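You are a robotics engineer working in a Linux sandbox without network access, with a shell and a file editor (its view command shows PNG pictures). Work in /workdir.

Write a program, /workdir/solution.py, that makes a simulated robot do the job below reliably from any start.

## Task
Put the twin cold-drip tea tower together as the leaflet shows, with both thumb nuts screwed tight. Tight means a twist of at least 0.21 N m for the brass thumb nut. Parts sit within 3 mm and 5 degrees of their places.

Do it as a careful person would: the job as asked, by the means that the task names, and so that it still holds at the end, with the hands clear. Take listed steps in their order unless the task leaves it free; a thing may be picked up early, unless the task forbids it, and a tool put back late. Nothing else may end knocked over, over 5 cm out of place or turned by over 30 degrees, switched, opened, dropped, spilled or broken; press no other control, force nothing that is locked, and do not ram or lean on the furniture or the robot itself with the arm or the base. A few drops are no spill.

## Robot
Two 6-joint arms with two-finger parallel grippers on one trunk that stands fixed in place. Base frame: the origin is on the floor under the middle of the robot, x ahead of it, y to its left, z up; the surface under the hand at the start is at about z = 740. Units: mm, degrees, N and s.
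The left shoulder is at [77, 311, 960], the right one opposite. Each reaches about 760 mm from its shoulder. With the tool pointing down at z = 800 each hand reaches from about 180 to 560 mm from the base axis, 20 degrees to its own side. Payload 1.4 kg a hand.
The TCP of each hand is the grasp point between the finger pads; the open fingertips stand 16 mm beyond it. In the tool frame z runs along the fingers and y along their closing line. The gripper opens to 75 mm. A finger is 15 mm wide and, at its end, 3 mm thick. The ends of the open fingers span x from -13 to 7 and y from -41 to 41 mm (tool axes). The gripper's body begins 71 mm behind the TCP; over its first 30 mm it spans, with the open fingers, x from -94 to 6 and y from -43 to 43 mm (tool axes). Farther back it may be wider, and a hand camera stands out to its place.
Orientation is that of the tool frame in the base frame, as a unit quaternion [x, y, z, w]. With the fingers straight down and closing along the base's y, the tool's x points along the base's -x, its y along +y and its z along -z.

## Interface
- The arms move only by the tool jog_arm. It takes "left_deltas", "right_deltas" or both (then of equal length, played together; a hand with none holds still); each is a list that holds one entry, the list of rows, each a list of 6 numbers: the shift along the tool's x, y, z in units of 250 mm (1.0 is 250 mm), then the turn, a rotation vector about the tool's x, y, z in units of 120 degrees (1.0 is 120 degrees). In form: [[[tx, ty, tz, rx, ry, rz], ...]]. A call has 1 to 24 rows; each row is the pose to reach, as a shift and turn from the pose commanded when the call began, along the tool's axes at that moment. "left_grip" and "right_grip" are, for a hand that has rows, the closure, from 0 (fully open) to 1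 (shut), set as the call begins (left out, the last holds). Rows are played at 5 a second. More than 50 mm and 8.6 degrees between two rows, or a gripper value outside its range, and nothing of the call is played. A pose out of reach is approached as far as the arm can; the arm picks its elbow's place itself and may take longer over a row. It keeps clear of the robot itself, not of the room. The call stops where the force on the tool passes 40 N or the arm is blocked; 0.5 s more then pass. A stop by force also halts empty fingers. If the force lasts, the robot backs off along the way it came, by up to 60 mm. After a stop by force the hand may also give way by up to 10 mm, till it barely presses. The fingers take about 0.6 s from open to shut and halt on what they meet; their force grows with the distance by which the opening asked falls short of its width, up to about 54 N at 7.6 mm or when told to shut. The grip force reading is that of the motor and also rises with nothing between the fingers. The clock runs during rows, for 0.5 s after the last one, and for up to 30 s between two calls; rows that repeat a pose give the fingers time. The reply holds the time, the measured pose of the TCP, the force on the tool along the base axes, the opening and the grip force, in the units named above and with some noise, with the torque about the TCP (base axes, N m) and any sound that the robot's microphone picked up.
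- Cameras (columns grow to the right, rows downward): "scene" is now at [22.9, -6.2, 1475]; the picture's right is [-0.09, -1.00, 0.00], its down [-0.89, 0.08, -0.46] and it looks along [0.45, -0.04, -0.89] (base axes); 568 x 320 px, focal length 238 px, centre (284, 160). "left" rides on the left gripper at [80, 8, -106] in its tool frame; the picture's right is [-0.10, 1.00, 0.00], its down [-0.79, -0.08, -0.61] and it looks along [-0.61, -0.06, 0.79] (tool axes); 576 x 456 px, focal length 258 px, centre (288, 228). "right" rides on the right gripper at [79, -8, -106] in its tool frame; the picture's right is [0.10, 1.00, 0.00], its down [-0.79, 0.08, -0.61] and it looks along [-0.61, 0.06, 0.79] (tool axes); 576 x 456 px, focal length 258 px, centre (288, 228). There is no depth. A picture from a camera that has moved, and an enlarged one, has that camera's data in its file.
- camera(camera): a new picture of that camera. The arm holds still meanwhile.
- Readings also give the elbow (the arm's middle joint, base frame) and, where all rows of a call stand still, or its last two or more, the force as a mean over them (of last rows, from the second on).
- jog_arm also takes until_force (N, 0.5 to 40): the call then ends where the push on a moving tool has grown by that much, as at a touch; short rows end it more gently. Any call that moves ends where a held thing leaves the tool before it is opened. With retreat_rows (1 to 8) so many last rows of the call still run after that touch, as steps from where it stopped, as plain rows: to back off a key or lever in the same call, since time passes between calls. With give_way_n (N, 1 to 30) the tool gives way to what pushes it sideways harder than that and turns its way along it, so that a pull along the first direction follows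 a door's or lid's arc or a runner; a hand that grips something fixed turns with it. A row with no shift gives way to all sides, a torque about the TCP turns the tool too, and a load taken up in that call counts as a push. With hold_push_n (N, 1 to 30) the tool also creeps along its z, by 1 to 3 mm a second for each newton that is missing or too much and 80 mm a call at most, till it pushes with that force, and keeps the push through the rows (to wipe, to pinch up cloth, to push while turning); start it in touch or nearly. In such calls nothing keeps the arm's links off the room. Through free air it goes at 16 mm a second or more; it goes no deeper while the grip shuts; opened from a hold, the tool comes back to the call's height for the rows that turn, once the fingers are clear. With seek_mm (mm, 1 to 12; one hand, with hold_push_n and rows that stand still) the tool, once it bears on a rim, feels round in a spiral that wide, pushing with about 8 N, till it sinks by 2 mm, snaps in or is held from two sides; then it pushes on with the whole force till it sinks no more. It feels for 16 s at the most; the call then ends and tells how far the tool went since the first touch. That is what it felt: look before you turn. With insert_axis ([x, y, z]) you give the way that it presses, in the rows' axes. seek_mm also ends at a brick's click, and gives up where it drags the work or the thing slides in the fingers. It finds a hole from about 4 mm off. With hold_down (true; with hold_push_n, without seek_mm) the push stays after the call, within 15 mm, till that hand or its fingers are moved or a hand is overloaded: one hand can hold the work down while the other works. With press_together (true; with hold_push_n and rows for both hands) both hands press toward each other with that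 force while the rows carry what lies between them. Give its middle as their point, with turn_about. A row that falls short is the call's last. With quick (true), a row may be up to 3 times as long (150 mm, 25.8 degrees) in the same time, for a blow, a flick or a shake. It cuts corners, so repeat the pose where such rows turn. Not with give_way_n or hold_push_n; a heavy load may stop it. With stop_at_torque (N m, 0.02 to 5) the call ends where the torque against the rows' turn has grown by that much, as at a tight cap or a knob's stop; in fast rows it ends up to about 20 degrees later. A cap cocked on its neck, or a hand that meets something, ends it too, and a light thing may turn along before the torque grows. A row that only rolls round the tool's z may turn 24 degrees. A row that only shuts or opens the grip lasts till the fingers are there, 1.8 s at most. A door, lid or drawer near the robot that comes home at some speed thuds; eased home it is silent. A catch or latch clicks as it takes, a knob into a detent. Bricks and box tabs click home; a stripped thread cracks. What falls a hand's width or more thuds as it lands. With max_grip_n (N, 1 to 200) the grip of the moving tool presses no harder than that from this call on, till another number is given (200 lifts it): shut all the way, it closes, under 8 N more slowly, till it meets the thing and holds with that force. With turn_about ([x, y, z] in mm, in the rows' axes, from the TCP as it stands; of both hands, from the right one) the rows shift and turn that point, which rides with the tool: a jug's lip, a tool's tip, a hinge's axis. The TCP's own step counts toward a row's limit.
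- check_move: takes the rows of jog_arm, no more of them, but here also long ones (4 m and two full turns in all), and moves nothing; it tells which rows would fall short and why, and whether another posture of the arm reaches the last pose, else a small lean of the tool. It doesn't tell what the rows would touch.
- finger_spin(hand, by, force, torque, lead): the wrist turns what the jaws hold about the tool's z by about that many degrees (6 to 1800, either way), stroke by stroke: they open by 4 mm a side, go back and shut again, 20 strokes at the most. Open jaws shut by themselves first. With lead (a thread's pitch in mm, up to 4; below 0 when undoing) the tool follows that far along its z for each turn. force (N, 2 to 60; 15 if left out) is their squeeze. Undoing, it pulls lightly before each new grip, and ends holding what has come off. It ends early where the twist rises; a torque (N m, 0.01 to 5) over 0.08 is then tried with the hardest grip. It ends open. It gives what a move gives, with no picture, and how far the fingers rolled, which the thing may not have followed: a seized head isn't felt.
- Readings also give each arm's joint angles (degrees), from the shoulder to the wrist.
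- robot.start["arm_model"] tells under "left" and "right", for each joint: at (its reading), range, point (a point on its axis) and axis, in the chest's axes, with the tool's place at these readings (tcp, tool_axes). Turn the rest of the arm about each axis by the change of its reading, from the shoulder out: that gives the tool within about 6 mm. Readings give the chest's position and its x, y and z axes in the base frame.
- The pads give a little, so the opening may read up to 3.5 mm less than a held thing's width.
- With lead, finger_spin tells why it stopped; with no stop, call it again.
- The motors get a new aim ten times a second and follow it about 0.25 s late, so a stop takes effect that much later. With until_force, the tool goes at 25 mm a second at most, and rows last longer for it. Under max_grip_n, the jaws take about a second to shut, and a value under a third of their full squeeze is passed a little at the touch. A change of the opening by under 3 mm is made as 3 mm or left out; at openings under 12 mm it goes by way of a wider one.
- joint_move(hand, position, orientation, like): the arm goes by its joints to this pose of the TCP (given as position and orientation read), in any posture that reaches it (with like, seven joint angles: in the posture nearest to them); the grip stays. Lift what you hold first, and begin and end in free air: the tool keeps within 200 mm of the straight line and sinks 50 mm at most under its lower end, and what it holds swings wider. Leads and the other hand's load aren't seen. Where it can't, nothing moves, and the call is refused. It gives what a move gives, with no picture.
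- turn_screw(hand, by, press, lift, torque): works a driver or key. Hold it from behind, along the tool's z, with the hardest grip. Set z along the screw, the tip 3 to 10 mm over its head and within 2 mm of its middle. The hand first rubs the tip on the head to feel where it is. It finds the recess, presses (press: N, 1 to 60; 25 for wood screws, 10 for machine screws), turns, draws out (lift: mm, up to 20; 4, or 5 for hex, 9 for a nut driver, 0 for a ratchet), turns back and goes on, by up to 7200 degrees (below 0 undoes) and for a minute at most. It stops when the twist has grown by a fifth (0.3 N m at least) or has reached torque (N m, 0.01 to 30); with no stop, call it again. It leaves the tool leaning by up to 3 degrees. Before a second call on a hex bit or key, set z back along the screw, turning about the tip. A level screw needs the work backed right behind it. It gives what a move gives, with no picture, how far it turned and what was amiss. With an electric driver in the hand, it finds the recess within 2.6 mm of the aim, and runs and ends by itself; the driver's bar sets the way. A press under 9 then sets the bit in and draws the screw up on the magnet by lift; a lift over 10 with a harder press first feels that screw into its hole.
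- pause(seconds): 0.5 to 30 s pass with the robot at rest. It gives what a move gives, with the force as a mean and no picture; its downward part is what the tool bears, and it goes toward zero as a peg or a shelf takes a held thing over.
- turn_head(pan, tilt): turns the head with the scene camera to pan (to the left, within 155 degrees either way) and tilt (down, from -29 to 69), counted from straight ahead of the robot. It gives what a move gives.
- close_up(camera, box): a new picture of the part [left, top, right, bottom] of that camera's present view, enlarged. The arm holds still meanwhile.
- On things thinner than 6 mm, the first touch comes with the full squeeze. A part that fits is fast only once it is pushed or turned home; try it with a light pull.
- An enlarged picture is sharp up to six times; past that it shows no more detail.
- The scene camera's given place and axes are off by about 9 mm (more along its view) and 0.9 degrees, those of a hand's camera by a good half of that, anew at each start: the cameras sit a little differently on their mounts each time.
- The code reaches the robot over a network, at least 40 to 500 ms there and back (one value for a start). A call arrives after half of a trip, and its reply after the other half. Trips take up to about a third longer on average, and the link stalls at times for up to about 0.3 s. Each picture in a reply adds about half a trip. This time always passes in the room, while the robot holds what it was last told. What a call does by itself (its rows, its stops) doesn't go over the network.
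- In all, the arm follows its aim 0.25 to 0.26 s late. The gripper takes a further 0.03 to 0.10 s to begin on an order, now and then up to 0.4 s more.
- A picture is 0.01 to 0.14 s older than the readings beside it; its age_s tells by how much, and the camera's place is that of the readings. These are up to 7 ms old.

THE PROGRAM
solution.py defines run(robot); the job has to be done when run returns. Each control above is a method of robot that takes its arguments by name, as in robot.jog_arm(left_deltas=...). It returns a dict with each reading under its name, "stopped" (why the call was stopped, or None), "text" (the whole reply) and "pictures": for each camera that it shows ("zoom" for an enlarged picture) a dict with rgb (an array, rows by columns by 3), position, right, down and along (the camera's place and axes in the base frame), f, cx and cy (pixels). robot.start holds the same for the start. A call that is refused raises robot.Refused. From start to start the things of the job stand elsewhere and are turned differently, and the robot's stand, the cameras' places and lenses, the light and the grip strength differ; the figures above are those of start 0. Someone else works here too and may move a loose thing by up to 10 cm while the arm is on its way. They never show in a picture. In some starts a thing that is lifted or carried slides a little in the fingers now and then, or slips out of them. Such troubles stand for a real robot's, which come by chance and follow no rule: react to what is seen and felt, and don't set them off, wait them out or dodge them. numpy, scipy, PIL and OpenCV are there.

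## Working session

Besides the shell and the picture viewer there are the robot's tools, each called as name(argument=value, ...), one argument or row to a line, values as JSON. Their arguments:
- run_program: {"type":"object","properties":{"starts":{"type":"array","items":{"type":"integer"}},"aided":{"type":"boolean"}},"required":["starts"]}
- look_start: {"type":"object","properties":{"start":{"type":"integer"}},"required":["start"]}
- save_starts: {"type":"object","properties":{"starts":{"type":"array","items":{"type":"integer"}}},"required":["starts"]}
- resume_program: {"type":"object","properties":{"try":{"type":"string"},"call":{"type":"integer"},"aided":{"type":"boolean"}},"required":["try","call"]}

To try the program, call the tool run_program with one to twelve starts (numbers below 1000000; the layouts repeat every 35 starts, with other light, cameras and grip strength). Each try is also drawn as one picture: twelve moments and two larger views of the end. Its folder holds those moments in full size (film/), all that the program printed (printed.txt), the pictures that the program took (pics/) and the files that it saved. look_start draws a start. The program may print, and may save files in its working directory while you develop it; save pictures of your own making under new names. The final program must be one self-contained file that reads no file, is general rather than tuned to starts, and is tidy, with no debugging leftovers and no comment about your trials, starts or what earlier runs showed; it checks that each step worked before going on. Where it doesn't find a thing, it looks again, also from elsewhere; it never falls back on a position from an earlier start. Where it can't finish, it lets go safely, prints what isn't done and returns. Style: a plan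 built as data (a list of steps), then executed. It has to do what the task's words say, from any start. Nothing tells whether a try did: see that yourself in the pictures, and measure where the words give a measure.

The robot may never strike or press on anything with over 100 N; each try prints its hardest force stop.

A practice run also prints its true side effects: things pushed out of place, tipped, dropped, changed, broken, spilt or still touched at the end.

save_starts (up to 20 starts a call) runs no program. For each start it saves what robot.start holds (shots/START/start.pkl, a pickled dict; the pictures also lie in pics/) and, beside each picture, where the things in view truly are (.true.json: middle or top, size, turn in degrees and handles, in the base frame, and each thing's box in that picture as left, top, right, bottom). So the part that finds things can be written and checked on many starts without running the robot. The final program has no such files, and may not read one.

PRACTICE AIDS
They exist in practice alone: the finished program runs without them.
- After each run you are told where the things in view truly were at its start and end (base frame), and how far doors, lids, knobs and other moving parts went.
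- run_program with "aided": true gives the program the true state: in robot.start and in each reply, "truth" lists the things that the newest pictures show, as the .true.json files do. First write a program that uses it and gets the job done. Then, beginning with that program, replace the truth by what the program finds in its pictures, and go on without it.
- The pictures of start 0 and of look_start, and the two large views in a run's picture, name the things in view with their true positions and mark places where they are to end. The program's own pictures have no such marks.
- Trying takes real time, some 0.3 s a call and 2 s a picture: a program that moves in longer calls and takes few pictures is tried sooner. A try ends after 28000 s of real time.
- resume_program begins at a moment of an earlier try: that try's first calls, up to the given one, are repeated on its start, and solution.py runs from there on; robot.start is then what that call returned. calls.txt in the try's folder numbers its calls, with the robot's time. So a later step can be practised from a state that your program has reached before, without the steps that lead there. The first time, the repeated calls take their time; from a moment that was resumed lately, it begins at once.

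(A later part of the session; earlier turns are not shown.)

```bash
cd /workdir && cat src/50_rig.py
```

```text
# ---------------------------------------------------------------------------- hands and cameras

FULL_WIDTH = 75.0
PARKED = np.array([-100, -10, 105, 80, 90, 0]) * DEG
ROW_SHIFT, ROW_TURN = 44.0, 7.8 * DEG
LAG = np.array([0.2, 0.3, 0.4, 0.45, 0.15, 0.25]) * DEG


class Trouble(Exception):
    """Something did not work as meant."""


class Blocked(Trouble):
    """A move was stopped."""


def camera_pose(picture):
    u, _, v = np.linalg.svd(np.transpose([picture["right"], picture["down"], picture["along"]]))
    return pose(u @ v, picture["position"])


class Hand(Linkage):
    """One arm: what its motors read, what they were last told, and what it holds."""

    def __init__(self, name, start):
        super().__init__(1 if name == "left" else -1)
        self.name, self.q, self.aim, self.drift, self.held, self.grip = name, None, None, 0, None, None
        self.note(start)
        self.aim, self.bias, self.in_step = self.q, np.zeros(6), False
        self.lens, self.eye_error = start["pictures"][name], np.eye(4)
        self.mount = inverse(self.forward(self.q)) @ camera_pose(self.lens)
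        self.body, self.fingers = hand_shape(self.side), [finger_shape(side) for side in SIDES]
        self.finger_skins = [finger.skin(8) for finger in self.fingers]
        self.skins = [(link, shape.skin(32), 14) for link, shape in LINK_SHAPES.items()] + [(6, self.body.skin(15), 4)]

    def note(self, reply):
        T = pose(Rotation.from_quat(reply[self.name + "_orientation"]).as_matrix(), reply[self.name + "_position"])
        q = self.backward(T)
        if np.isnan(q).any():
            q = np.delete(reply[self.name + "_joint angles"], 2) * DEG
        if self.q is not None and abs(q[0] - self.q[0]) > 0.06 * DEG:
            self.drift = np.sign(self.aim[0] - q[0])
        self.q, self.width = q, reply[self.name + "_width"]

    def tool(self):
        return self.true_frames(self.q, self.drift)[6]

    def wanted(self):
        """The pose that the arm was last meant to take; its aim lies beyond that by the bias."""
        return self.true_frames(self.aim - self.bias)[6]

    def eye(self):
        return self.tool() @ self.mount @ self.eye_error

    def parts(self):
        frames = self.true_frames(self.q, self.drift)
        return ([Thing(shape, frames[link]) for link, shape in LINK_SHAPES.items()] + [Thing(self.body, frames[6])]
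                + [Thing(finger, frames[6] @ shift(0, side * self.width / 2, 0)) for side, finger in zip(SIDES, self.fingers)])

    def load(self):
        return apply(self.grip, self.held.shape.skin(12)) if self.held else None

    def points(self, q, width, load=None):
        """Points on the arm's surface at each posture, and the extra room that each is to be given."""
        frames = self.true_frames(q).astype(np.float32)
        skins = self.skins + [(6, skin + (0, side * width / 2, 0), 0) for side, skin in zip(SIDES, self.finger_skins)]
        if load is not None:
            skins = skins + [(6, load, 0)]
        points = np.concatenate([apply(frames[:, link], skin).astype(np.float32) for link, skin, _ in skins], 1)
        return points, np.concatenate([np.full(len(skin), room, np.float32) for _, skin, room in skins])


def clearance(points, extra, things, enough, floor=-np.inf):
    """For each set of points, its least distance from the things and the floor, up to what is enough."""
    gaps = np.minimum(points[..., 2] - floor - extra, enough)
    flat, flat_gaps, flat_extra = points.reshape(-1, 3), gaps.reshape(-1), np.tile(extra, len(points))
    x, y, z = np.ascontiguousarray(flat.T)
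    for thing in things:
        corners = thing.corners()
        low, high = corners.min(0) - enough - 14, corners.max(0) + enough + 14
        near = np.flatnonzero((z < high[2]) & (y > low[1]) & (y < high[1]) & (x > low[0]) & (x < high[0]))
        if len(near):
            planes, local = thing.planes().astype(np.float32), flat[near].T
            depth = np.min([(solid[:, :3] @ local + solid[:, 3:]).max(0) for solid in planes], 0)
            flat_gaps[near] = np.minimum(flat_gaps[near], depth - flat_extra[near])
    return gaps.min(1)


class Rig:
    """The robot's controls, in calibrated terms, and the things known to be around it."""

    def __init__(self, robot):
        self.robot, self.things, self.fences, self.base, self.random = robot, [], [], None, np.random.default_rng(0)
        self.hands = [Hand(name, robot.start) for name in ("left", "right")]
        self.head_lens, self.head_error = robot.start["pictures"]["scene"], np.eye(4)

    def call(self, control, **arguments):
        try:
            reply = getattr(self.robot, control)(**arguments)
        except self.robot.Refused as refusal:
            raise Trouble(f"{control} was refused: {refusal}") from None
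        if "left_position" in reply:
            for hand in self.hands:
                hand.note(reply)
                if hand.held:
                    hand.held.T = hand.tool() @ hand.grip
        return reply

    def play(self, hand, postures, opening=None, **options):
        """Plays one row for each posture. The opening, in mm, is set as the first row begins."""
        if not hand.in_step:
            self.catch_up(hand)
        for first in range(0, len(postures), 24):
            part = np.array(postures[first:first + 24])
            steps = inverse(hand.forward(hand.aim)) @ hand.forward(part)
            rows = np.c_[steps[:, :3, 3] / 250, Rotation.from_matrix(steps[:, :3, :3]).as_rotvec() / (120 * DEG)]
            if opening is not None:
                options[hand.name + "_grip"] = float(np.clip(1 - opening / FULL_WIDTH, 0, 1))
            before, hand.aim = hand.aim, part[-1]
            try:
                reply = self.call("jog_arm", **{hand.name + "_deltas": [rows.tolist()]}, **options)
            except Trouble:
                hand.aim = before
                raise
            if reply["stopped"] or "out of reach" in reply["text"] or np.abs(hand.aim - hand.q).max() > 12 * DEG:
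                hand.aim, hand.in_step = hand.q, False
                raise Blocked(reply["stopped"] or f"the {hand.name} arm fell short")
        return reply

    def catch_up(self, hand):
        """Makes the arm's present pose its aim, which is unknown at the start and after a stop."""
        T = hand.forward(hand.q)
        hand.aim, hand.bias = hand.q, np.zeros(6)
        self.call("joint_move", hand=hand.name, position=T[:3, 3].tolist(),
                  orientation=Rotation.from_matrix(T[:3, :3]).as_quat().tolist(), like=np.insert(hand.q / DEG, 2, 0).tolist())
        hand.in_step = True

    def rows_along(self, hand, way):
        """Postures for rows that follow a dense way and ease off at both of its ends."""
        poses = hand.forward(way)
        steps = inverse(poses[:-1]) @ poses[1:]
        effort = np.maximum(np.linalg.norm(steps[:, :3, 3], axis=1) / ROW_SHIFT,
                            Rotation.from_matrix(steps[:, :3, :3]).magnitude() / ROW_TURN)
        effort = np.r_[0, np.cumsum(np.maximum(effort, np.abs(np.diff(way, axis=0)).max(1) / (12 * DEG)) + 1e-9)]
        count = int(effort[-1]) + 3
        speeds = np.minimum(1, 0.35 * np.minimum(np.arange(count) + 1, count - np.arange(count)))
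        marks = np.cumsum(speeds) / speeds.sum() * effort[-1]
        return np.transpose([np.interp(marks, effort, angles) for angles in way.T])

    def swing(self, hand, corners, opening=None):
        """Moves through the postures, straight in joint angles."""
        corners = [hand.aim] + list(corners)
        legs = [self.rows_along(hand, np.linspace(a, b, 30)) for a, b in zip(corners, corners[1:])]
        return self.play(hand, np.vstack(legs), opening)

    def other(self, hand):
        return self.hands[hand is self.hands[0]]

    def holder(self, thing):
        return next((hand for hand in self.hands if hand.held is thing), None)

    def tower(self):
        return [thing for thing in self.things if thing.seat is not None]

    def obstacles(self, hand):
        return [thing for thing in self.things if thing is not hand.held] + self.fences + self.other(hand).parts()

    def room(self, hand, q, width, obstacles, load=None, enough=30):
        """Clearance at each posture; far below zero beyond the joints' range. Gaps to the arm's own body count double."""
        gaps, good = np.full(len(q), -99.0), np.flatnonzero(leeway(q) > 0)
        upper_arm, wrist = Thing(LINK_SHAPES[1], np.eye(4)), len(hand.skins[0][1]) + len(hand.skins[1][1])
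        for first in range(0, len(good), 200):
            chunk = good[first:first + 200]
            points, extra = hand.points(q[chunk], width, load)
            from_shoulder = apply(inverse(hand.true_frames(q[chunk])[:, 1]).astype(np.float32), points[:, wrist:])
            gaps[chunk] = np.min([clearance(points, extra, obstacles, enough, TABLE),
                                  2 * clearance(points[:, wrist:], extra[wrist:], [DECK, POSTS], enough / 2),
                                  2 * clearance(from_shoulder, extra[wrist:], [upper_arm], enough / 2)], 0)
        return gaps

    def route(self, hand, goal, width, margin=30):
        """Postures that lead to the goal with room to spare; near a tight end less room will do."""
        obstacles, load = self.obstacles(hand), hand.load()
        ends = np.clip([hand.aim, goal], LIMITS[0] + 1e-3, LIMITS[1] - 1e-3)
        end_rooms, end_places = self.room(hand, ends, width, obstacles, load, margin), hand.forward(ends)[:, :3, 3]

        def free(a, b):
            way = np.linspace(a, b, int(np.abs(b - a).max() / (2 * DEG)) + 3)
            away = np.linalg.norm(hand.forward(way)[:, None, :3, 3] - end_places, axis=2)
            needed = np.minimum((end_rooms - 2 + 0.25 * np.maximum(away - 20, 0)).min(1), margin - 1)
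            return all((self.room(hand, way[k::4], width, obstacles, load, margin) >= needed[k::4]).all() for k in (2, 0, 1, 3))

        if free(*ends):
            return [goal]
        tools = hand.true_frames(ends)[:, 6]
        offsets = [[0, 0, up] - back * T[:3, 2] for T in tools for up in (0, 50, 110, 180, 260) for back in (0, 50, 110)]
        vias = np.vstack([hand.angles_for(moved(np.repeat(tools, 15, 0), offsets)),
                          ends.mean(0) + self.random.normal(size=(150, 6)) * (np.abs(ends[1] - ends[0]) / 2 + 25 * DEG), [PARKED]])
        nodes = np.vstack([ends, vias[self.room(hand, vias, width, obstacles, load, margin) >= min(margin - 1, end_rooms.min())]])
        lengths = np.abs((nodes[:, None] - nodes) * (1.3, 1.3, 1, 0.8, 0.7, 0.6)).max(2) + 0.25
        lengths[0, 1] = lengths[1, 0] = np.inf
        proven = set()
        for _ in range(250):
            before = dijkstra(lengths, indices=1, return_predecessors=True)[1]
            if before[0] < 0:
                break
            chain = [0]
            while chain[-1] != 1:
                chain.append(before[chain[-1]])
            for a, b in zip(chain, chain[1:]):
                if (a, b) not in proven and not free(nodes[a], nodes[b]):
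                    lengths[a, b] = lengths[b, a] = np.inf
                    break
                proven.add((a, b))
            else:
                return list(nodes[chain[1:-1]]) + [goal]
        if margin > 12:
            return self.route(hand, goal, width, margin / 2)
        raise Trouble(f"no free way for the {hand.name} arm")

    def travel(self, hand, goal, opening=None, margin=30):
        if np.abs(goal - hand.aim).max() > 0.1 * DEG or opening is not None:
            self.swing(hand, self.route(hand, goal, max(hand.width, opening or 0), margin), opening)
            hand.bias = np.zeros(6)

    def glide(self, hand, T, pace=10, **options):
        """Moves the tool straight to a pose by about the pace, in mm, for each row."""
        start = hand.wanted()
        twist = twist_of(inverse(start) @ T)
        count = int(max(np.linalg.norm(twist[:3]) / pace, np.linalg.norm(twist[3:]) / (0.3 * pace * DEG))) + 1
        way = hand.angles_for(np.array([blend(start, T, share) for share in np.r_[1:count + 1, count] / count]))
        if leeway(way).min() < -1:
            raise Trouble(f"a straight move is out of the {hand.name} arm's reach")
        return self.play(hand, way + hand.bias, **options)

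    def settle(self, hand, T, back, tolerance, points=((0, 0, 0),), tries=6):
        """Comes up to a pose from behind, again and again, till friction lets the tool's points stop close enough."""
        goal = hand.angles_for(T)
        away = hand.angles_for(moved(T, 14 * back)) - goal
        if not hand.bias.any():
            hand.bias = -LAG * np.sign(away)
        away = np.sign(away) * np.maximum(np.abs(away), 1.2 * DEG)
        for attempt in range(tries):
            self.play(hand, goal + hand.bias + np.outer([0.7, 1, 1, 0.75, 0.5, 0.3, 0.13, 0, 0], away))
            misses = apply(hand.tool(), points) - apply(T, points)
            miss = np.linalg.norm(misses - 0.7 * np.outer(misses @ back, back), axis=1).max()
            if miss < tolerance * (1 + 0.15 * attempt):
                break
            hand.bias = hand.bias + (0.55 if attempt else 0.8) * np.clip(goal - hand.q, -DEG, DEG)
        return miss

    def set_opening(self, hand, opening, **options):
        self.play(hand, [hand.aim], opening, **options)

    def turn_head(self, pan, tilt):
        self.call("turn_head", pan=pan, tilt=tilt)
        self.head_lens = self.call("camera", camera="scene")["pictures"]["scene"]

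    def eye(self, hand):
        """Pose of a hand's camera, or of the head's for no hand."""
        return hand.eye() if hand else camera_pose(self.head_lens) @ self.head_error

    def pixels(self, hand, points):
        lens, local = hand.lens if hand else self.head_lens, apply(inverse(self.eye(hand)), points)
        return local[:, :2] / np.maximum(local[:, 2:], 1) * lens["f"] + (lens["cx"], lens["cy"])

    def snap(self, hand, box):
        return self.call("close_up", camera=hand.name if hand else "scene", box=[int(v) for v in box])["pictures"]["zoom"]

    def look(self, hand, points=None, border=8):
        """A view from a hand's camera or the head's, enlarged so that the points fill it."""
        size = np.array((hand.lens if hand else self.head_lens)["rgb"].shape[1::-1])
        pixels = np.array([(0, 0), size]) if points is None else np.clip(self.pixels(hand, points), 0, size)
        span = size * np.clip(((np.ptp(pixels, axis=0) + 2 * border) / size).max(), 1 / 6, 1)
        low = np.clip((pixels.min(0) + pixels.max(0) - span) / 2, 0, size - span)
        picture = self.snap(hand, np.r_[low, low + span].round())
        return self.view(hand, picture["rgb"], picture["f"], (picture["cx"], picture["cy"]), camera_pose(picture))

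    def view(self, hand, rgb, f, centre, given, turn=np.eye(4)):
        parts = [DECK] + [part for h in self.hands for part in h.parts()]
        blockers = grown(planes_of(parts), 2 if hand else 4) @ self.eye(hand) @ turn
        view = View(rgb, f, centre, blockers[blockers[..., 3].max(1) > 0])
        view.hand, view.given, view.turn, view.stances = hand, given, turn, {h: (tuple(h.q), h.drift) for h in self.hands}
        return view


class Fit(Adjustment):
    """An adjustment whose cameras ride on the robot, before or after its calibration."""

    def __init__(self, rig, reach=2.0, calibrated=True):
        super().__init__()
        self.rig, self.reach, self.tools, self.cameras, self.arms, self.anchors = rig, reach, {}, {}, {}, {}
        self.head = self.node(np.eye(4), spread(0.6, 0.05) if calibrated else spread((7, 7, 11), 0.8))
        for hand in rig.hands:
            root = self.node(hand.trunk @ hand.links[0], spread(0.3, 0.02) if calibrated else spread((12, 4, 4), (0.3, 0.7, 0)))
            eye = self.node(hand.eye_error, spread(0.35, 0.05) if calibrated else spread(2.8, 0.45))
            joints = np.full(6, 0.04) if calibrated else np.array([1.0, 0.4, 0.8, 2.8, 1.5, 1.9])
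            self.arms[hand] = root, eye, self.unknowns(6), self.unknowns(6), joints * DEG, FLEX * (0 if calibrated else 0.3)

    def tool(self, hand, view):
        key = hand, view.stances[hand]
        if key not in self.tools:
            root, _, offsets, flexes, offset_sigmas, flex_sigmas = self.arms[hand]
            q, noise = np.array(key[1][0]), self.unknowns(6)
            node, torques = Node(root, inverse(hand.links[0])), hand.weight_torques(q)
            for j, step in enumerate(hand.steps(hand.true_angles(q, key[1][1]))):
                basis = np.outer(np.eye(6)[3 + AXES[j]] * hand.signs[j], [offset_sigmas[j], flex_sigmas[j] * torques[j], 0.06 * DEG])
                node = Node(node, step, np.array([offsets[j], flexes[j], noise[j]]), basis)
            self.tools[key] = Node(node, FLANGE)
        return self.tools[key]

    def camera(self, view):
        if view not in self.cameras:
            if view.hand:
                mount = Node(self.tool(view.hand, view), inverse(view.hand.forward(np.array(view.stances[view.hand][0]))) @ view.given)
                node = under(mount, self.arms[view.hand][1])
            else:
                node = Node(None, view.given @ self.rig.head_error, self.head.columns, self.head.basis)
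            self.cameras[view] = Node(node, view.turn)
        return self.cameras[view]

    def anchor(self, thing):
        """The node of a thing, with the freedom that its situation leaves it. A held thing's is in the tool frame."""
        if thing not in self.anchors:
            reach, holder, parent, T = self.reach, self.rig.holder(thing), None, thing.T
            about = pose(spin(2, heading(T))[:3, :3], thing.centre())
            if holder:
                about, T, doubts = np.eye(4), holder.grip, spread((reach, 0.7, reach), (0.25 * reach, 1.2 * reach, 0.25 * reach))
            elif thing.seat is not None and thing is not self.rig.base:
                parent, T = self.anchor(self.rig.base), inverse(self.rig.base.T) @ T
                about, doubts = T, spread(reach / 3, reach / (10 if thing.kind == "shelf" else 3))
            elif thing.kind == "shelf":
                doubts = spread((reach, reach, min(reach, 5)), (min(reach, 5), min(reach / 2, 3), reach / 2))
            elif thing.kind in BULKY:
                doubts = spread((reach, reach, 0), (0, 0, reach / 2))
            elif standing(T):
                doubts = spread((reach, reach, min(reach, 3) if thing.kind in ("tank", "chamber") else 0.5), (0.7, 0.7, 0))
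            else:
                doubts = spread((reach, reach, min(reach, 2.5)), 1.5 * reach)
            self.anchors[thing] = Node(self.node(about, doubts, parent), inverse(about) @ T)
        return self.anchors[thing]

    def place(self, thing, view):
        holder = self.rig.holder(thing)
        return under(self.tool(holder, view), self.anchor(thing)) if holder else self.anchor(thing)

    def spot(self, view, thing, **options):
        others = planes_of(t for t in self.rig.things if t is not thing)
        return self.see(view, self.camera(view), self.place(thing, view), thing.shape, others, **options)

    def commit(self):
        """Makes the estimate what is known of the things."""
        if self.rig.base in self.anchors:
            change = self.pose(self.anchors[self.rig.base]) @ inverse(self.rig.base.T)
            for thing in self.rig.tower():
                thing.T = change @ thing.T
        for thing, node in self.anchors.items():
            holder, thing.T = self.rig.holder(thing), self.pose(node)
            if holder:
                holder.grip, thing.T = thing.T, holder.tool() @ thing.T

    def adopt(self):
        """Makes the estimate the robot's calibration."""
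        self.rig.head_error = self.rig.head_error @ self.pose(self.head)
        for hand, (root, eye, offsets, flexes, offset_sigmas, flex_sigmas) in self.arms.items():
            hand.trunk, hand.eye_error = self.pose(root) @ inverse(hand.links[0]), self.pose(eye)
            hand.offsets, hand.flex = hand.offsets + offset_sigmas * self.x[offsets], hand.flex + flex_sigmas * self.x[flexes]
```

```bash
cd /workdir && cat src/60_survey.py src/65_calibration.py src/70_grasps.py
```

```text
# ---------------------------------------------------------------------------- finding things

FIELD = (110, 900), (-760, 680)
MAP_STEP = 1.2

# Logarithms of red and of blue over green, against the table's, and how far each may stray.
TINTS = {
    "base": (0.18, 0.19, 0.08, 0.10), "shelf": (0.38, 0.00, 0.16, 0.22), "spacer": (0.34, -0.85, 0.16, 0.45),
    "flask": (0.06, 0.08, 0.08, 0.09), "chamber": (0.85, -1.10, 0.35, 0.80), "filter": (0.17, 0.17, 0.08, 0.10),
    "tank": (-0.37, 0.47, 0.28, 0.22), "lid": (0.50, -0.13, 0.22, 0.28), "needle": (1.30, -0.25, 0.55, 0.50),
    "nut": (0.55, -1.30, 0.22, 0.75), "caddy": (0.45, -0.70, 0.20, 0.50), "rack": (0.42, -0.45, 0.14, 0.30),
    "leaflet": (0.19, 0.13, 0.08, 0.10),
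}
CADDY_PLACES = ([("spacer", x, 0, 8) for x in (-90, -30, 30, 90)] + [("nut", x, 60, 80) for x in (-90, -30)]
                + [("needle", x, 60, 3) for x in (30, 90)])


def overhead(rig, xs=FIELD[0], ys=FIELD[1], zoom=3.0):
    """The head's view of a part of the table, put together from close-ups and turned to look straight down."""
    eye, size = rig.eye(None), np.array(rig.head_lens["rgb"].shape[1::-1])
    down = pose([[0, -1, 0], [-1, 0, 0], [0, 0, -1]], eye[:3, 3])
    f = (eye[2, 3] - TABLE) / MAP_STEP
    corners = np.array(list(itertools.product(xs, ys, [TABLE])))
    local = apply(inverse(down), corners)[:, :2] / MAP_STEP
    centre, extent = -local.min(0), np.ptp(local, axis=0).astype(int)
    rays = (inverse(eye) @ down)[:3, :3] @ np.array([[1, 0, 0.5 - centre[0]], [0, 1, 0.5 - centre[1]], [0, 0, f]])
    pixels = np.clip(rig.pixels(None, corners), 0, size)
    low, high, span = pixels.min(0), pixels.max(0), np.round(size / zoom)
    starts = [np.clip(np.linspace(a, b - s, int(np.ceil((b - a - 2) / (s - 2)))) if b - a > s else [(a + b - s) / 2], 0, n - s)
              for a, b, s, n in zip(low, high, span, size)]
    rgb = np.zeros((extent[1], extent[0], 3), np.uint8)
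    for corner in itertools.product(*starts):
        tile = rig.snap(None, np.r_[np.floor(corner), np.floor(corner) + span])
        lens = np.array([[tile["f"], 0, tile["cx"] - 0.5], [0, tile["f"], tile["cy"] - 0.5], [0, 0, 1]])
        cv2.warpPerspective(np.ascontiguousarray(tile["rgb"]), lens @ rays, tuple(extent), rgb,
                            cv2.INTER_LINEAR | cv2.WARP_INVERSE_MAP, cv2.BORDER_TRANSPARENT)
    return rig.view(None, rgb, f, centre, camera_pose(rig.head_lens), inverse(eye) @ down)


def clear_the_view(rig):
    """Parks both arms before anything is known about the table, high above whatever stands on it."""
    for hand in rig.hands:
        lifted = hand.q - np.array([0, 22, 0, 0, 0, 0]) * DEG
        rig.swing(hand, [lifted, np.r_[min(lifted[0], -35 * DEG), lifted[1:]], PARKED], FULL_WIDTH)
    rig.turn_head(-5, 59)


def resting_poses(kind, toppled):
    """The ways in which a thing may rest on the table with its middle over the origin."""
    shape = SHAPES[kind]
    if kind in BULKY:
        turns = spin(2, np.arange(*BULKY[kind], 3) * DEG)
    elif toppled:
        tilts = {"tank": (55, 72, 90), "chamber": (55, 72, 90), "filter": (100,), "needle": (85,), "nut": (90,)}.get(kind, (90,))
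        turns = [spin(2, a * DEG) @ spin(1, tilt * DEG) for tilt in tilts for a in range(0, 360, 12)]
        turns += [spin(1, np.pi)] * (kind in ("lid", "flask", "tank", "chamber"))
    else:
        turns = [np.eye(4)]
    lift = 9 if kind == "shelf" else 0
    return [moved(T, np.r_[-apply(T, shape.centre())[:2], TABLE + lift - apply(T, np.vstack(shape.corners))[:, 2].min()]) for T in turns]


def scan(rig, view, kind, poses, region):
    """Tries the poses all over a region of the table; gives those that look most like the thing, best first."""
    shape, camera, others = SHAPES[kind], rig.eye(view.hand) @ view.turn, planes_of(rig.things)
    back, big = inverse(camera), kind in BULKY
    step = 8 if big else 3.5
    spots = np.stack(np.meshgrid(np.arange(*region[0], step), np.arange(*region[1], step), 0), -1).reshape(-1, 3)
    ground = apply(back, spots[::max(1, len(spots) // 1500)] + TABLE * UP)
    ground = ground[view.visible(camera, ground, others)]
    if len(ground) < 20:
        return []
    wanted = view.table_tint(view.project(ground)) + TINTS[kind][:2]

    def likeness(local):
        return 1 / (1 + (((view.tints(view.project(local)) - wanted) / TINTS[kind][2:]) ** 2).sum(-1) ** 2)

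    middles = apply(back, spots + apply(poses[0], shape.core()).mean(0))
    near = np.array([(0, 0, 0), (1, 0, 0), (-1, 0, 0), (0, 1, 0), (0, -1, 0)]) * (25 if big else 9)
    keep = view.inside(view.project(middles), -15) & (np.max([likeness(middles + d) for d in near], 0) > 0.5)
    keep[keep] = np.any([view.visible(camera, middles[keep] + d, others) for d in near[1:]], 0)
    spots, found = spots[keep], []
    if not keep.any():
        return []
    offsets = (spots @ camera[:3, :3]).astype(np.float32)[:, None]
    cell_size = (0.3 if big else 0.16) * np.median(np.linalg.norm(ground, axis=1))
    cells = np.floor(spots[:, :2] / cell_size) @ (1, 1000)
    colours = np.array([likeness(apply(back @ T, shape.core()[:16]).astype(np.float32) + offsets).mean(1) for T in poses])
    ranked = sorted(((colours[k, cells == cell].max(), k, cell) for k in range(len(poses)) for cell in np.unique(cells)), reverse=True)
    for best, k, cell in ranked[:400]:
        if best < 0.3:
            break
        members = np.flatnonzero((cells == cell) & (colours[k] > 0.55 * best))
        middle = spots[members].mean(0)
        T = moved(poses[k], middle)
        points, normals, _, scale = view.outline(camera, shape, T, others[:0], 14 if big else 7)
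        if len(points) >= 10:
            local = apply(back @ T, points).astype(np.float32) + offsets[members] - (middle @ camera[:3, :3]).astype(np.float32)
            blur = min((0, 1.2, 2.5, 5), key=lambda b: abs(b - 0.4 * step * scale))
            scores = view.match(view.project(local), normals, blur) * (0.4 + 0.6 * colours[k, members])
            for _ in range(2):
                at = spots[members[scores.argmax()]]
                found.append((scores.max(), moved(poses[k], at)))
                scores[np.linalg.norm(spots[members] - at, axis=1) < 30] = 0
    return sorted(found, key=lambda entry: -entry[0])


def overlaps(thing, others):
    inner = np.c_[apply(thing.T, thing.shape.core()), np.ones(len(thing.shape.core()))]
    return any(((other.planes() @ inner.T).max(1).min(0) < -1).mean() > 0.1
               or other.kind == thing.kind and np.linalg.norm(other.centre() - thing.centre()) < 25 for other in others)


def find(rig, view, kind, count, region=FIELD, toppled=False, calibrated=True):
    """Adds up to count things of a kind that the view shows and that are not known yet."""
    poses = resting_poses(kind, False) + (resting_poses(kind, True) if toppled else [])
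    fitted, tried = [], []
    for score, T in scan(rig, view, kind, poses, region):
        thing = Thing(SHAPES[kind], T, kind)
        if len(tried) >= 4 * count + 2 or score < 0.3:
            break
        if sum(np.linalg.norm(thing.centre() - centre) < 30 for centre in tried) < 3 and not overlaps(thing, rig.things):
            tried.append(thing.centre())
            fit = Fit(rig, 5, calibrated)
            sighting = fit.spot(view, thing, least=0.5)
            fit.commit()
            if sighting.used:
                fitted.append((sighting.quality + score, thing))
    added = []
    for _, thing in sorted(fitted, key=lambda entry: -entry[0]):
        if len(added) < count and not overlaps(thing, rig.things):
            added.append(thing)
            rig.things.append(thing)
    return added


# ---------------------------------------------------------------------------- calibration

UNSURVEYED = Thing(Shape().box(*FIELD, (TABLE, TABLE + 100)), np.eye(4))


def viewpoints(rig, hand, target, distances, margin, count=2500):
    """Postures with room around them from which a hand's camera has the target just above the fingers."""
    forward = unit(rig.random.normal(size=(count, 3)))
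    forward[:, 2] = -np.abs(forward[:, 2])
    right = unit(np.cross(forward, rig.random.normal(size=(count, 3))))
    places = target - forward * rig.random.uniform(*distances, (count, 1))
    cameras = pose(np.stack([right, np.cross(forward, right), forward], -1), places) @ spin(0, -12 * DEG)
    q = hand.angles_for(cameras @ inverse(hand.mount @ hand.eye_error))
    q = q[leeway(q) > 6]
    return q[rig.room(hand, q, hand.width, rig.obstacles(hand), hand.load(), margin) >= margin - 0.1]


def tour(q, count, start):
    """Some of the postures that differ most from each other, in a short order."""
    chosen = [q[np.linalg.norm(q - q.mean(0), axis=1).argmax()]]
    while len(chosen) < count:
        chosen.append(q[np.linalg.norm((q[:, None] - chosen) / q.std(0) ** 0.5, axis=2).min(1).argmax()])
    for _ in range(count):
        start = chosen.pop(np.abs(chosen - start).max(1).argmin())
        yield start


def calibrate(rig, survey):
    """Finds the errors of the joints and of the three cameras from many views of the tower's base."""
    base, fit = rig.base, Fit(rig, 25, calibrated=False)
    fit.spot(survey, base)
    for hand in rig.hands:
        postures = viewpoints(rig, hand, apply(base.T, (0, 0, 90)), (240, 450), 50, 9000)
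        if len(postures) < 12:
            raise Trouble(f"the {hand.name} hand cannot look at the base")
        seen = 0
        for q in tour(postures, 9, hand.aim):
            rig.travel(hand, q, margin=45)
            seen += fit.spot(rig.look(hand, base.corners(), 45), base, least=0.45).used
        rig.travel(hand, PARKED, margin=45)
        if seen < 6:
            raise Trouble(f"the {hand.name} hand's camera could not be calibrated")
    fit.polish()
    fit.adopt()
    fit.commit()
    return fit


# ---------------------------------------------------------------------------- choosing grasps

class Manner(NamedTuple):
    """How a kind of part is handled."""
    holds: tuple      # (height of the grasp point on the part, width there), best first
    depth: float      # how far beyond the TCP the grasp point lies on the fingers
    lift: float       # how far the part is raised straight up from where it rests
    play: float       # how far off its lower end may be as it enters


MANNERS = {
    "spacer": Manner(((86, 24), (72, 24)), 0, 50, 1.2),
    "flask": Manner(((72, 42), (42, 58)), 2, 40, 0.9),
    "shelf": Manner(((9, 56), (14, 56)), 6, 40, 0.7),
    "chamber": Manner(((60, 46), (46, 46)), 0, 45, 1.5),
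    "filter": Manner(((61, 13),), 5, 40, 0.8),
    "nut": Manner(((13.5, 30),), 6, 40, 0.6),
    "tank": Manner(((76, 56), (58, 56)), 0, 45, 1.5),
    "lid": Manner(((18.5, 57),), 6, 40, 0.9),
    "needle": Manner(((90.5, 18),), 6, 95, 1.0),
}
SHELF_HOLDS = (-121, -60, -30, 0, 30, 50, 65, 80)
HOVER, STANDOFF = 5.0, 70.0


class Grasp(NamedTuple):
    hand: Hand
    width: float
    opening: float
    pick: np.ndarray      # the tool's pose on the part, in the part's frame
    back: np.ndarray      # the direction from which the hand comes
    place: np.ndarray     # the tool's pose in the frame of the part's seat


def holds_on(kind, height, pitch):
    """Tool poses on a part with the fingers closing across it, leaning by the pitch."""
    if kind == "shelf":
        sides = np.array([spin(2, a) @ shift(x, 0, 0) for x in SHELF_HOLDS for a in (0, np.pi)])
    else:
        sides = spin(2, np.arange(0, 360, 15) * DEG)
    return sides @ shift(0, 0, height) @ spin(1, np.pi - pitch) @ shift(0, 0, -MANNERS[kind].depth)


def ease(rig, hand, tools, stops, obstacles):
    """How comfortably the hand works around each tool pose; not above zero where it cannot.

    A stop is an offset from the poses, the opening there, and the least room that it needs."""
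    score, stances = np.full(len(tools), 12.0), [hand.angles_for(moved(tools, offset)) for offset, _, _ in stops]
    for q in stances:
        score = np.minimum(score, leeway(q) - 2)
    for q, (_, opening, least) in zip(stances, stops):
        alive = np.flatnonzero(score > 0)
        room = rig.room(hand, q[alive], opening, obstacles, enough=14) - least
        score[alive] = np.minimum(score[alive], room if least > 0 else np.where(room > 0, 12, room))
    return score


def ease_of_leaving(rig, hand, tools, opening, obstacles):
    """Ease of the free hand's way to or from the tool poses, along its fingers or from above, and that way."""
    ways = np.array([-tools[:, :3, 2], 0 * tools[:, :3, 2] + UP])
    scores = np.array([ease(rig, hand, tools, [(share * STANDOFF * way + 4 * UP, opening, 2) for share in (0.25, 0.6, 1)], obstacles)
                       for way in ways]) - [[0], [0.5]]
    return scores.max(0), ways[scores.argmax(0), np.arange(len(tools))]


def ease_of_visit(rig, hand, tools, rise, width, opening, obstacles):
    """Ease of taking or leaving a part at the tool poses and of carrying it over the rise, and the free hand's way."""
    stops = [(0 * UP, opening, -1), (7 * UP, opening, 2)] + [(z * UP, width, 2) for z in np.linspace(rise, 0, int(rise / 35) + 1, False)]
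    score, ways = ease(rig, hand, tools, stops, obstacles), np.zeros((len(tools), 3))
    alive = np.flatnonzero(score > 0)
    if len(alive):
        leaving, ways[alive] = ease_of_leaving(rig, hand, tools[alive], opening, obstacles)
        score[alive] = np.minimum(score[alive], leaving)
    return score, ways


def level_frame(part):
    """The part's pose, turned about its axis, if it is round and lies, so that its y is level."""
    if part.kind in BULKY or standing(part.T):
        return part.T
    return part.T @ spin(2, np.arctan2(part.T[2, 1], part.T[2, 0]))


def grasps(rig, part, target, depth):
    """The ways to take a part where it is and to lower it by the depth onto the target, best first."""
    manner, found, flat = MANNERS[part.kind], [], part.kind == "shelf"
    part.T, around = level_frame(part), [thing for thing in rig.things if thing is not part]
    pitches = range(-40, 65, 4) if flat else range(-50, 100, 10) if standing(part.T) else range(-170, 190, 10)
    for hand, (rank, (height, width)), pitch in itertools.product(rig.hands, enumerate(manner.holds), pitches):
        holds, opening = holds_on(part.kind, height, pitch * DEG), min(FULL_WIDTH, width + 20)
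        body, extra = apply(holds, hand.body.skin(15)), np.zeros(len(hand.body.skin(15)))
        holds = holds[clearance(body, extra, [Thing(part.shape, np.eye(4))], 30) > 6]
        takes = holds[np.abs((part.T @ holds)[:, 2, 1]) < 0.26]
        if not len(takes):
            continue
        picks, backs = ease_of_visit(rig, hand, part.T @ takes, manner.lift, width, opening, around)
        if picks.max() <= 0:
            continue
        places, _ = ease_of_visit(rig, hand, target @ holds, depth + HOVER + 13, width, min(opening, width + 12), around)
        starts, ends, worst = hand.angles_for(part.T @ takes), hand.angles_for(target @ holds), np.minimum.outer(picks, places)
        pairs = 2 * worst + 0.3 * np.add.outer(picks, places) - 2 * rank - 3 * (pitch < 0) - abs(pitch - 35) / 30
        pairs -= np.nan_to_num(np.abs(starts[:, None] - ends).max(2) + 1.5 * np.abs(ends[:, 4] - np.pi / 2))
        if flat:
            pairs -= 0.12 * np.abs(holds[:, 0, 3])
            worst[np.linalg.norm(inverse(takes)[:, None, :3, 3] - inverse(holds)[:, :3, 3], axis=2) > 1] = 0
        if worst.max() > 0:
            i, j = np.unravel_index(np.where(worst > 0, pairs, -np.inf).argmax(), pairs.shape)
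            found.append((pairs[i, j], Grasp(hand, width, opening, takes[i], backs[i], holds[j])))
    return sorted(found, key=lambda entry: -entry[0])
```

```bash
cd /workdir && cat src/80_skills.py src/90_plan.py dev/harness.py dev/x4.py dev/t_plan.py
```

```text
# ---------------------------------------------------------------------------- taking and seating parts

def watch(fit, hand, things, points):
    """Takes a picture of the points and fits to it those of the things that it shows."""
    view = fit.rig.look(hand, points, 12)
    return view, {thing: fit.spot(view, thing, least=0.4) for thing in things}


def confirm(rig, hand, part):
    """Measures a resting part from close by."""
    fit = Fit(rig, 3)
    seen = [watch(fit, eye, [part], part.corners())[1][part] for eye in (hand, None)]
    TRACE(fit, "confirm")
    if not seen[0].used:
        raise Trouble(f"the {part.kind} is not where it was")
    fit.polish(1)
    fit.commit()


def squared(grip, kind):
    """A grip as the flat fingers leave it: the part's axis lies midway between them."""
    axis = grip[:3, 2] * (1, 0, 1)
    turn = turn_onto(grip[:3, 1], np.array([0, np.sign(grip[1, 1]), 0])) if kind == "shelf" else turn_onto(grip[:3, 2], axis)
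    grip = pose(turn) @ grip
    return moved(grip, (0, -grip[1, 3], 0))


def take(rig, part, grasp):
    hand = grasp.hand
    rig.travel(rig.other(hand), PARKED)
    rig.travel(hand, hand.angles_for(moved(part.T @ grasp.pick, STANDOFF * grasp.back + 4 * UP)), grasp.opening)
    confirm(rig, hand, part)
    T = part.T @ grasp.pick
    rig.glide(hand, moved(T, 35 * grasp.back + 3 * UP), 15)
    rig.settle(hand, moved(T, 22 * grasp.back + 2 * UP), grasp.back, 1.3)
    rig.glide(hand, T, 5)
    NOTE("at grasp", twist_of(inverse(T) @ hand.tool()))
    rig.set_opening(hand, 0)
    NOTE("shut", twist_of(inverse(T) @ hand.tool()), hand.width)
    if not grasp.width - 5 < hand.width < grasp.width + 3:
        rig.set_opening(hand, grasp.opening)
        rig.glide(hand, moved(T, STANDOFF * grasp.back + 4 * UP))
        raise Trouble(f"the fingers missed the {part.kind}")
    part.T = part.T @ grasp.pick @ inverse(grasp.place)
    hand.held, hand.grip, part.seat = part, squared(inverse(hand.tool()) @ part.T, part.kind), None
    hand.bias = hand.aim - hand.q
    rig.glide(hand, moved(hand.wanted(), MANNERS[part.kind].lift * UP), 8)


def host_of(rig, step):
    seat = np.array([step.x, 0, step.z])
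    return min((t for t in rig.tower() if t.kind == step.host), key=lambda t: np.linalg.norm(t.seat[:3, 3] - seat))


def seat_of(rig, step):
    """Where the step's part is to sit, given where the part that it enters has come to be."""
    host = host_of(rig, step)
    mouth = np.array([step.x, 0, step.entry])
    off = apply(host.T @ inverse(host.seat), mouth) - apply(rig.base.T, mouth)
    return moved(rig.base.T @ shift(step.x, 0, step.z), off * (1, 1, 0))


def key_points(kind):
    """The points of a part that have to be in line as it enters."""
    if kind == "shelf":
        return np.array([(-ROD_X, 0, 0), (ROD_X, 0, 0), (0, 60, 0)])
    return np.array([(0, 0, 0), (0, 0, 50)])


def sight(rig, hand, step):
    """Measures the held part against the tower. Gives its seat in the arm's own reckoning."""
    part, host = hand.held, host_of(rig, step)
    points = np.vstack([part.corners(), moved(part.T, -(HOVER + 25) * UP)[:3, 3]])
    for reach in (2, 6):
        fit = Fit(rig, reach)
        looks = [watch(fit, eye, dict.fromkeys([rig.base, host, part]), points) for eye in (hand, None)]
        fit.polish(1)
        TRACE(fit, "sight")
        if any(seen[part].used for _, seen in looks) and any(seen[host].used for _, seen in looks):
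            view = looks[0][0]
            NOTE("doubt", [fit.doubt(fit.place(part, view), p, fit.anchor(host)) for p in key_points(part.kind)],
                 "grip change", twist_of(fit.pose(fit.anchor(part)) @ inverse(hand.grip)), "base", twist_of(inverse(rig.base.T) @ fit.pose(fit.anchor(rig.base))))
            fit.commit()
            return hand.tool() @ inverse(fit.pose(fit.tool(hand, view))) @ seat_of(rig, step)
    raise Trouble(f"the {part.kind} cannot be made out over the tower")


def line_up(rig, hand, step):
    """Brings the held part to hover right over its seat, and gives that seat."""
    points, play = key_points(step.kind), MANNERS[step.kind].play
    seat = sight(rig, hand, step)
    for _ in range(3):
        hover = moved(seat, (step.entry - step.z + HOVER) * UP)
        rig.settle(hand, hover @ inverse(hand.grip), UP, 0.8 * play, apply(hand.grip, points))
        seat = sight(rig, hand, step)
        misses = apply(hand.held.T, points) - apply(seat, points)
        NOTE("misses", misses - (step.entry - step.z + HOVER) * UP)
        if np.linalg.norm(misses[:2, :2], axis=1).max() < 1.3 * play:
            break
    return seat


def height_over(hand, seat):
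    """How far the held part's highest entering point is above its seat."""
    points = key_points(hand.held.kind)[:2]
    return (apply(hand.held.T, points) - apply(seat, points))[:, 2].max()


def wiggle(rig, hand, T, radius):
    """Circles about a pose, wider and then narrower again."""
    rows = np.arange(1, 23)
    reach = radius * np.sin(np.minimum(rows / 21, 1) * np.pi) ** 0.7
    offsets = np.c_[np.cos(rows * 0.9), np.sin(rows * 0.9), 0 * rows] * np.nan_to_num(reach)[:, None]
    rig.play(hand, hand.angles_for(moved(T, offsets)) + hand.bias)


def lower(rig, hand, seat, start, end, pace):
    """Lowers the held part from one height over its seat toward another, wiggling it where it hangs. True if it follows."""
    T = moved(seat, end * UP) @ inverse(hand.grip)
    rig.glide(hand, T, pace)
    for radius in (2.5, 4, 6, None):
        NOTE("lower", end, height_over(hand, seat), twist_of(inverse(seat) @ hand.held.T), rig.robot.log[-1][2][hand.name + "_contact_force"])
        if height_over(hand, seat) < start:
            return True
        if radius:
            wiggle(rig, hand, T, radius)
    return False


def insert(rig, hand, step):
    """Lines the held part up, enters it and carries it down to its seat."""
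    depth = step.entry - step.z
    for _ in range(4):
        seat = line_up(rig, hand, step)
        if lower(rig, hand, seat, max(depth - 4, 1.5), max(depth - 10, -5), 2.5):
            break
        rig.glide(hand, moved(seat, (depth + HOVER + 5) * UP) @ inverse(hand.grip), 5)
    else:
        raise Trouble(f"the {step.kind} does not enter")
    if depth > 5:
        for end in np.linspace(depth - 10, -4, int(depth / 50) + 2)[1:]:
            if not lower(rig, hand, seat, end + 8 if end > 0 else 2, end, 6):
                raise Trouble(f"the {step.kind} sticks on its way down")
    return seat


def let_go(rig, hand):
    """Opens the fingers on a part that rests, and draws the hand back the way that has most room."""
    part = hand.held
    opening = min(FULL_WIDTH, hand.width + 14)
    hand.bias = np.zeros(6)
    rig.play(hand, [hand.q, hand.q])
    rig.set_opening(hand, opening)
    hand.held = None
    _, ways = ease_of_leaving(rig, hand, hand.tool()[None], opening, [t for t in rig.things if t is not part])
    rig.glide(hand, moved(hand.tool(), STANDOFF * ways[0] + 4 * UP), 9)


def seated(rig, hand, part):
    """Whether the cameras show a part in its seat."""
    fit = Fit(rig, 4)
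    looks = [watch(fit, eye, [rig.base, part], part.corners())[1][part] for eye in (hand, None)]
    fit.polish(1)
    TRACE(fit, "seated")
    fit.commit()
    off = inverse(rig.base.T @ part.seat) @ part.T
    NOTE("seated", twist_of(off))
    return any(s.used for s in looks) and np.linalg.norm(off[:3, 3]) < 2.7 and angle_between(off[:3, 2], UP) < 3 * DEG


def fit_part(rig, step):
    options = []
    for part in [t for t in rig.things if t.kind == step.kind and t.seat is None]:
        options += [(score, part, grasp) for score, grasp in grasps(rig, part, seat_of(rig, step), step.entry - step.z)[:1]]
    if not options:
        raise Trouble(f"no {step.kind} can be taken")
    score, part, grasp = max(options, key=lambda option: option[0])
    hand = grasp.hand
    NOTE("grasp", hand.name, score, part.T[:3, 3], twist_of(grasp.place))
    take(rig, part, grasp)
    rig.travel(hand, hand.angles_for(moved(seat_of(rig, step), (step.entry - step.z + HOVER + 10) * UP) @ inverse(hand.grip)))
    insert(rig, hand, step)
    let_go(rig, hand)
    part.seat = shift(step.x, 0, step.z)
    part.T = seat_of(rig, step)
    if not seated(rig, hand, part):
        NOTE("NOT SEATED")


# ---------------------------------------------------------------------------- the plan

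class Step(NamedTuple):
    kind: str
    x: float          # where the part sits along the base
    z: float          # the height of its lower end over the table when it is seated
    entry: float      # the height at which its lower end first meets the tower
    host: str         # the kind of part that it enters


def pair(kind, x, z, entry, host):
    return [Step(kind, side * x, z, entry, host) for side in SIDES]


PLAN = [
    *pair("spacer", ROD_X, 20, ROD_TOP, "base"),
    *pair("flask", SEAT_X, 17, 20, "base"),
    Step("shelf", 0, 120, ROD_TOP, "base"),
    *pair("chamber", SEAT_X, 110, 132, "shelf"),
    *pair("filter", SEAT_X, 135, 181, "chamber"),
    *pair("spacer", ROD_X, 132, ROD_TOP, "base"),
    Step("shelf", 0, 232, ROD_TOP, "base"),
    *pair("nut", ROD_X, 244, ROD_TOP, "base"),
    *pair("tank", SEAT_X, 222, 244, "shelf"),
    *pair("lid", SEAT_X, 307.5, 314, "tank"),
    *pair("needle", SEAT_X, 249.5, 326.5, "lid"),
]
import pickle,time,os,builtins,sys,traceback,glob
sys.path[:0]=['/workdir/dev','/workdir']
import viz
np.set_printoptions(precision=2,suppress=True,linewidth=200)
_f=open('out.txt','w');T0=time.time();cv2.setNumThreads(1)
def print(*a): builtins.print(*a,file=_f,flush=True)
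def tw(T): return twist_of(T)/[1,1,1,DEG,DEG,DEG]
class Spy:
    def __init__(s,robot): s.r=robot;s.start=robot.start;s.Refused=robot.Refused;s.log=[('start',{},s.strip(robot.start))];s.n=0;s.t=robot.start.get('t',0);s.truth=robot.start.get('truth',[]);s.pic=None
    def strip(s,r):
        d=dict(r); d['pictures']={k:{a:b for a,b in v.items() if a!='rgb'} for k,v in r.get('pictures',{}).items()}; return d
    def __getattr__(s,name):
        def f(**kw):
            s.n+=1;r=getattr(s.r,name)(**kw);s.log.append((name,kw,s.strip(r)));s.t=r.get('t',s.t)
            if r.get('truth'): s.truth=r['truth']
            if r.get('stopped'): print('   STOP',s.n,name,r['stopped'])
            return r
        return f
    def save(s): pickle.dump(s.log,open('log.pkl','wb'))
    def stamp(s): return '[#%d t%.0f real%.0f]'%(s.n,s.t,time.time()-T0)
HAND_STATE='q bias aim drift width in_step trunk offsets flex eye_error grip'.split()
def checkpoint(rig,tag,**extra):
    spy=rig.robot;idx=lambda t:rig.things.index(t) if t in rig.things else None
    st=dict(start=spy.start,t=spy.t,n=spy.n,head_lens=rig.head_lens,head_error=rig.head_error,base=idx(rig.base),extra=extra,
        things=[{k:v for k,v in t.__dict__.items() if k!='shape'} for t in rig.things],hands=[dict({k:getattr(h,k) for k in HAND_STATE},held=idx(h.held)) for h in rig.hands])
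    pickle.dump(st,open('ck_%04d.pkl'%spy.n,'wb'));print('CK',tag,spy.stamp())
def restore(spy,path):
    st=pickle.load(open(path,'rb'));spy.start=st['start'];spy.n=st['n'];rig=Rig(spy);rig.head_lens,rig.head_error=st['head_lens'],st['head_error']
    for d in st['things']:
        t=Thing(SHAPES[d['kind']],d['T'],d['kind']);t.__dict__.update(d);rig.things.append(t)
    rig.base=rig.things[st['base']];rig.base.seat=np.eye(4)
    for h,d in zip(rig.hands,st['hands']): h.__dict__.update(d);h.held=None if d['held'] is None else rig.things[d['held']]
    return rig,st['extra']
def begin(robot):
    spy=Spy(robot)
    if robot.start.get('t',0.5)==0 and robot.start.get('pictures'): return Rig(spy),None
    return restore(spy,open('/workdir/dev/resume.txt').read().strip())
def shots(fit,name,k=1,W=1800):
    views=list(dict.fromkeys(s.view for s in fit.sightings))
    if views: viz.sheet([viz.label(viz.overlay(fit,[s for s in fit.sightings if s.view is v],k),' '.join('%.2f'%s.quality for s in fit.sightings if s.view is v)) for v in views],name,W)
def keep_view(rig,v,name):
    pickle.dump(dict(rgb=v.rgb,f=v.f,centre=v.centre,eye=rig.eye(v.hand)@v.turn,tools=[h.tool() for h in rig.hands],frames=[h.true_frames(h.q,h.drift) for h in rig.hands],widths=[h.width for h in rig.hands]),open(name+'.pkl','wb'))
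NT=[0];SPY=[None]
def fmt(a):
    if isinstance(a,np.ndarray) and a.shape==(6,): a=a/[1,1,1,DEG,DEG,DEG]
    if isinstance(a,(list,tuple,np.ndarray)) and len(a) and not isinstance(a[0],str): return str(np.round(np.array(a,float),2).tolist()).replace(', ',' ')
    return '%.2f'%a if isinstance(a,float) else str(a)
def NOTE(*a): print('  #%d'%SPY[0].n,*map(fmt,a))
def TRACE(fit,name):
    views=list(dict.fromkeys(s.view for s in fit.tried))
    NOTE(name,' | '.join(' '.join('%s:%.2f/%d'%(s.kind[:2],s.quality,s.count) for s in fit.tried if s.view is v) for v in views))
    os.makedirs('v',exist_ok=True);viz.sheet([viz.overlay(fit,[s for s in fit.tried if s.view is v],1) for v in views],'v/%04d_%s.jpg'%(SPY[0].n,name),1800)
_spot=Fit.spot
def spot(self,view,thing,**k):
    s=_spot(self,view,thing,**k);s.kind=thing.kind;self.__dict__.setdefault('tried',[]).append(s);return s
Fit.spot=spot
_begin=begin
def begin(robot):
    r=_begin(robot);SPY[0]=r[0].robot;return r
def survey0(rig):
    clear_the_view(rig);v=overhead(rig)
    for k in('leaflet','base'): a=find(rig,v,k,1,calibrated=False)
    rig.base=a[0];rig.base.seat=np.eye(4);rig.fences=[UNSURVEYED]
    fit=calibrate(rig,v);print([round(float(s.quality),2) for s in fit.sightings])
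    rig.things=[rig.base];v=overhead(rig);rig.fences=[]
    for k,n in(('leaflet',1),('caddy',1),('rack',1),('shelf',2),('tank',2),('chamber',2),('lid',2),('filter',2),('flask',2)):
        a=find(rig,v,k,n,toppled=k in('tank','chamber'))
        if k=='caddy' and a: rig.things+=[Thing(SHAPES[k],a[0].T@shift(*p),k) for k,*p in CADDY_PLACES]
    print(len(rig.things));checkpoint(rig,'surveyed',step=0)
def run(robot):
    rig,extra=begin(robot);spy=rig.robot
    try:
        if extra is None: survey0(rig)
        for k in range((extra or {}).get('step',0),LAST):
            print('STEP',k,PLAN[k]);fit_part(rig,PLAN[k]);checkpoint(rig,'done %d'%k,step=k+1)
    except Exception: print(traceback.format_exc())
    finally: spy.save()
LAST=5
import sys,pickle,time;sys.path[:0]=['/workdir/dev','/workdir']
from sol import *
from tr import truth
np.set_printoptions(precision=1,suppress=True,linewidth=170)
def world(s):
    st=pickle.load(open(f'/workdir/shots/{s}/start.pkl','rb'))
    class R: start=st
    rig=Rig(R);out=[]
    for t in truth(s):
        k=t['name'].split()[-1]
        if k=='needle': continue
        if t['tilt']==0 or k=='shelf': out.append(Thing(SHAPES[k],shift(*t['centre'][:2],t['centre'][2]-t['size'][2]/2)@spin(2,t['yaw']*DEG),k))
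    sp=[t for t in out if t.kind=='spacer'];C=pose(sp[0].T[:3,:3],np.mean([t.T[:3,3] for t in sp],0)-8*UP)
    out+=[Thing(SHAPES['caddy'],C,'caddy')]+[Thing(SHAPES[k],C@shift(*p),k) for k,*p in CADDY_PLACES if k!='spacer']
    rig.things=out;rig.base=[t for t in out if t.kind=='base'][0];rig.base.seat=np.eye(4)
    for h in rig.hands: h.q=h.aim=PARKED
    return rig
def pitch(T): return np.degrees(np.arctan2(-T[2,0],-T[2,2]))
if __name__=='__main__':
  for s in map(int,sys.argv[1:]):
    rig=world(s);o=[];t0=time.time()
    for st in PLAN:
        c=[t for t in rig.things if t.kind==st.kind and t.seat is None];seat=shift(st.x,0,st.z);T=rig.base.T@seat
        if not c: p=Thing(SHAPES[st.kind],shift(380,-380 if st.kind!='shelf' else 300,740 if st.kind!='shelf' else 752)@spin(2,np.pi/2),st.kind);keep=rig.things;rig.things=rig.tower();g=grasps(rig,p,T,st.entry-st.z);rig.things=keep+[p]
        else: p=c[0];g=grasps(rig,p,T,st.entry-st.z)
        o.append(st.kind[:2]+(':%s%d%s/%.0f'%(g[0][1].hand.name[0],round(pitch(g[0][1].place)),'@%d'%round(abs(g[0][1].place[0,3]),-1) if st.kind=='shelf' else '',g[0][0]) if g else ':XXXX'));p.T=T;p.seat=seat
    print(s,rig.base.T[:2,3],round(heading(rig.base.T)/DEG),' '.join(o),'%.0fs'%(time.time()-t0),flush=True)
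```

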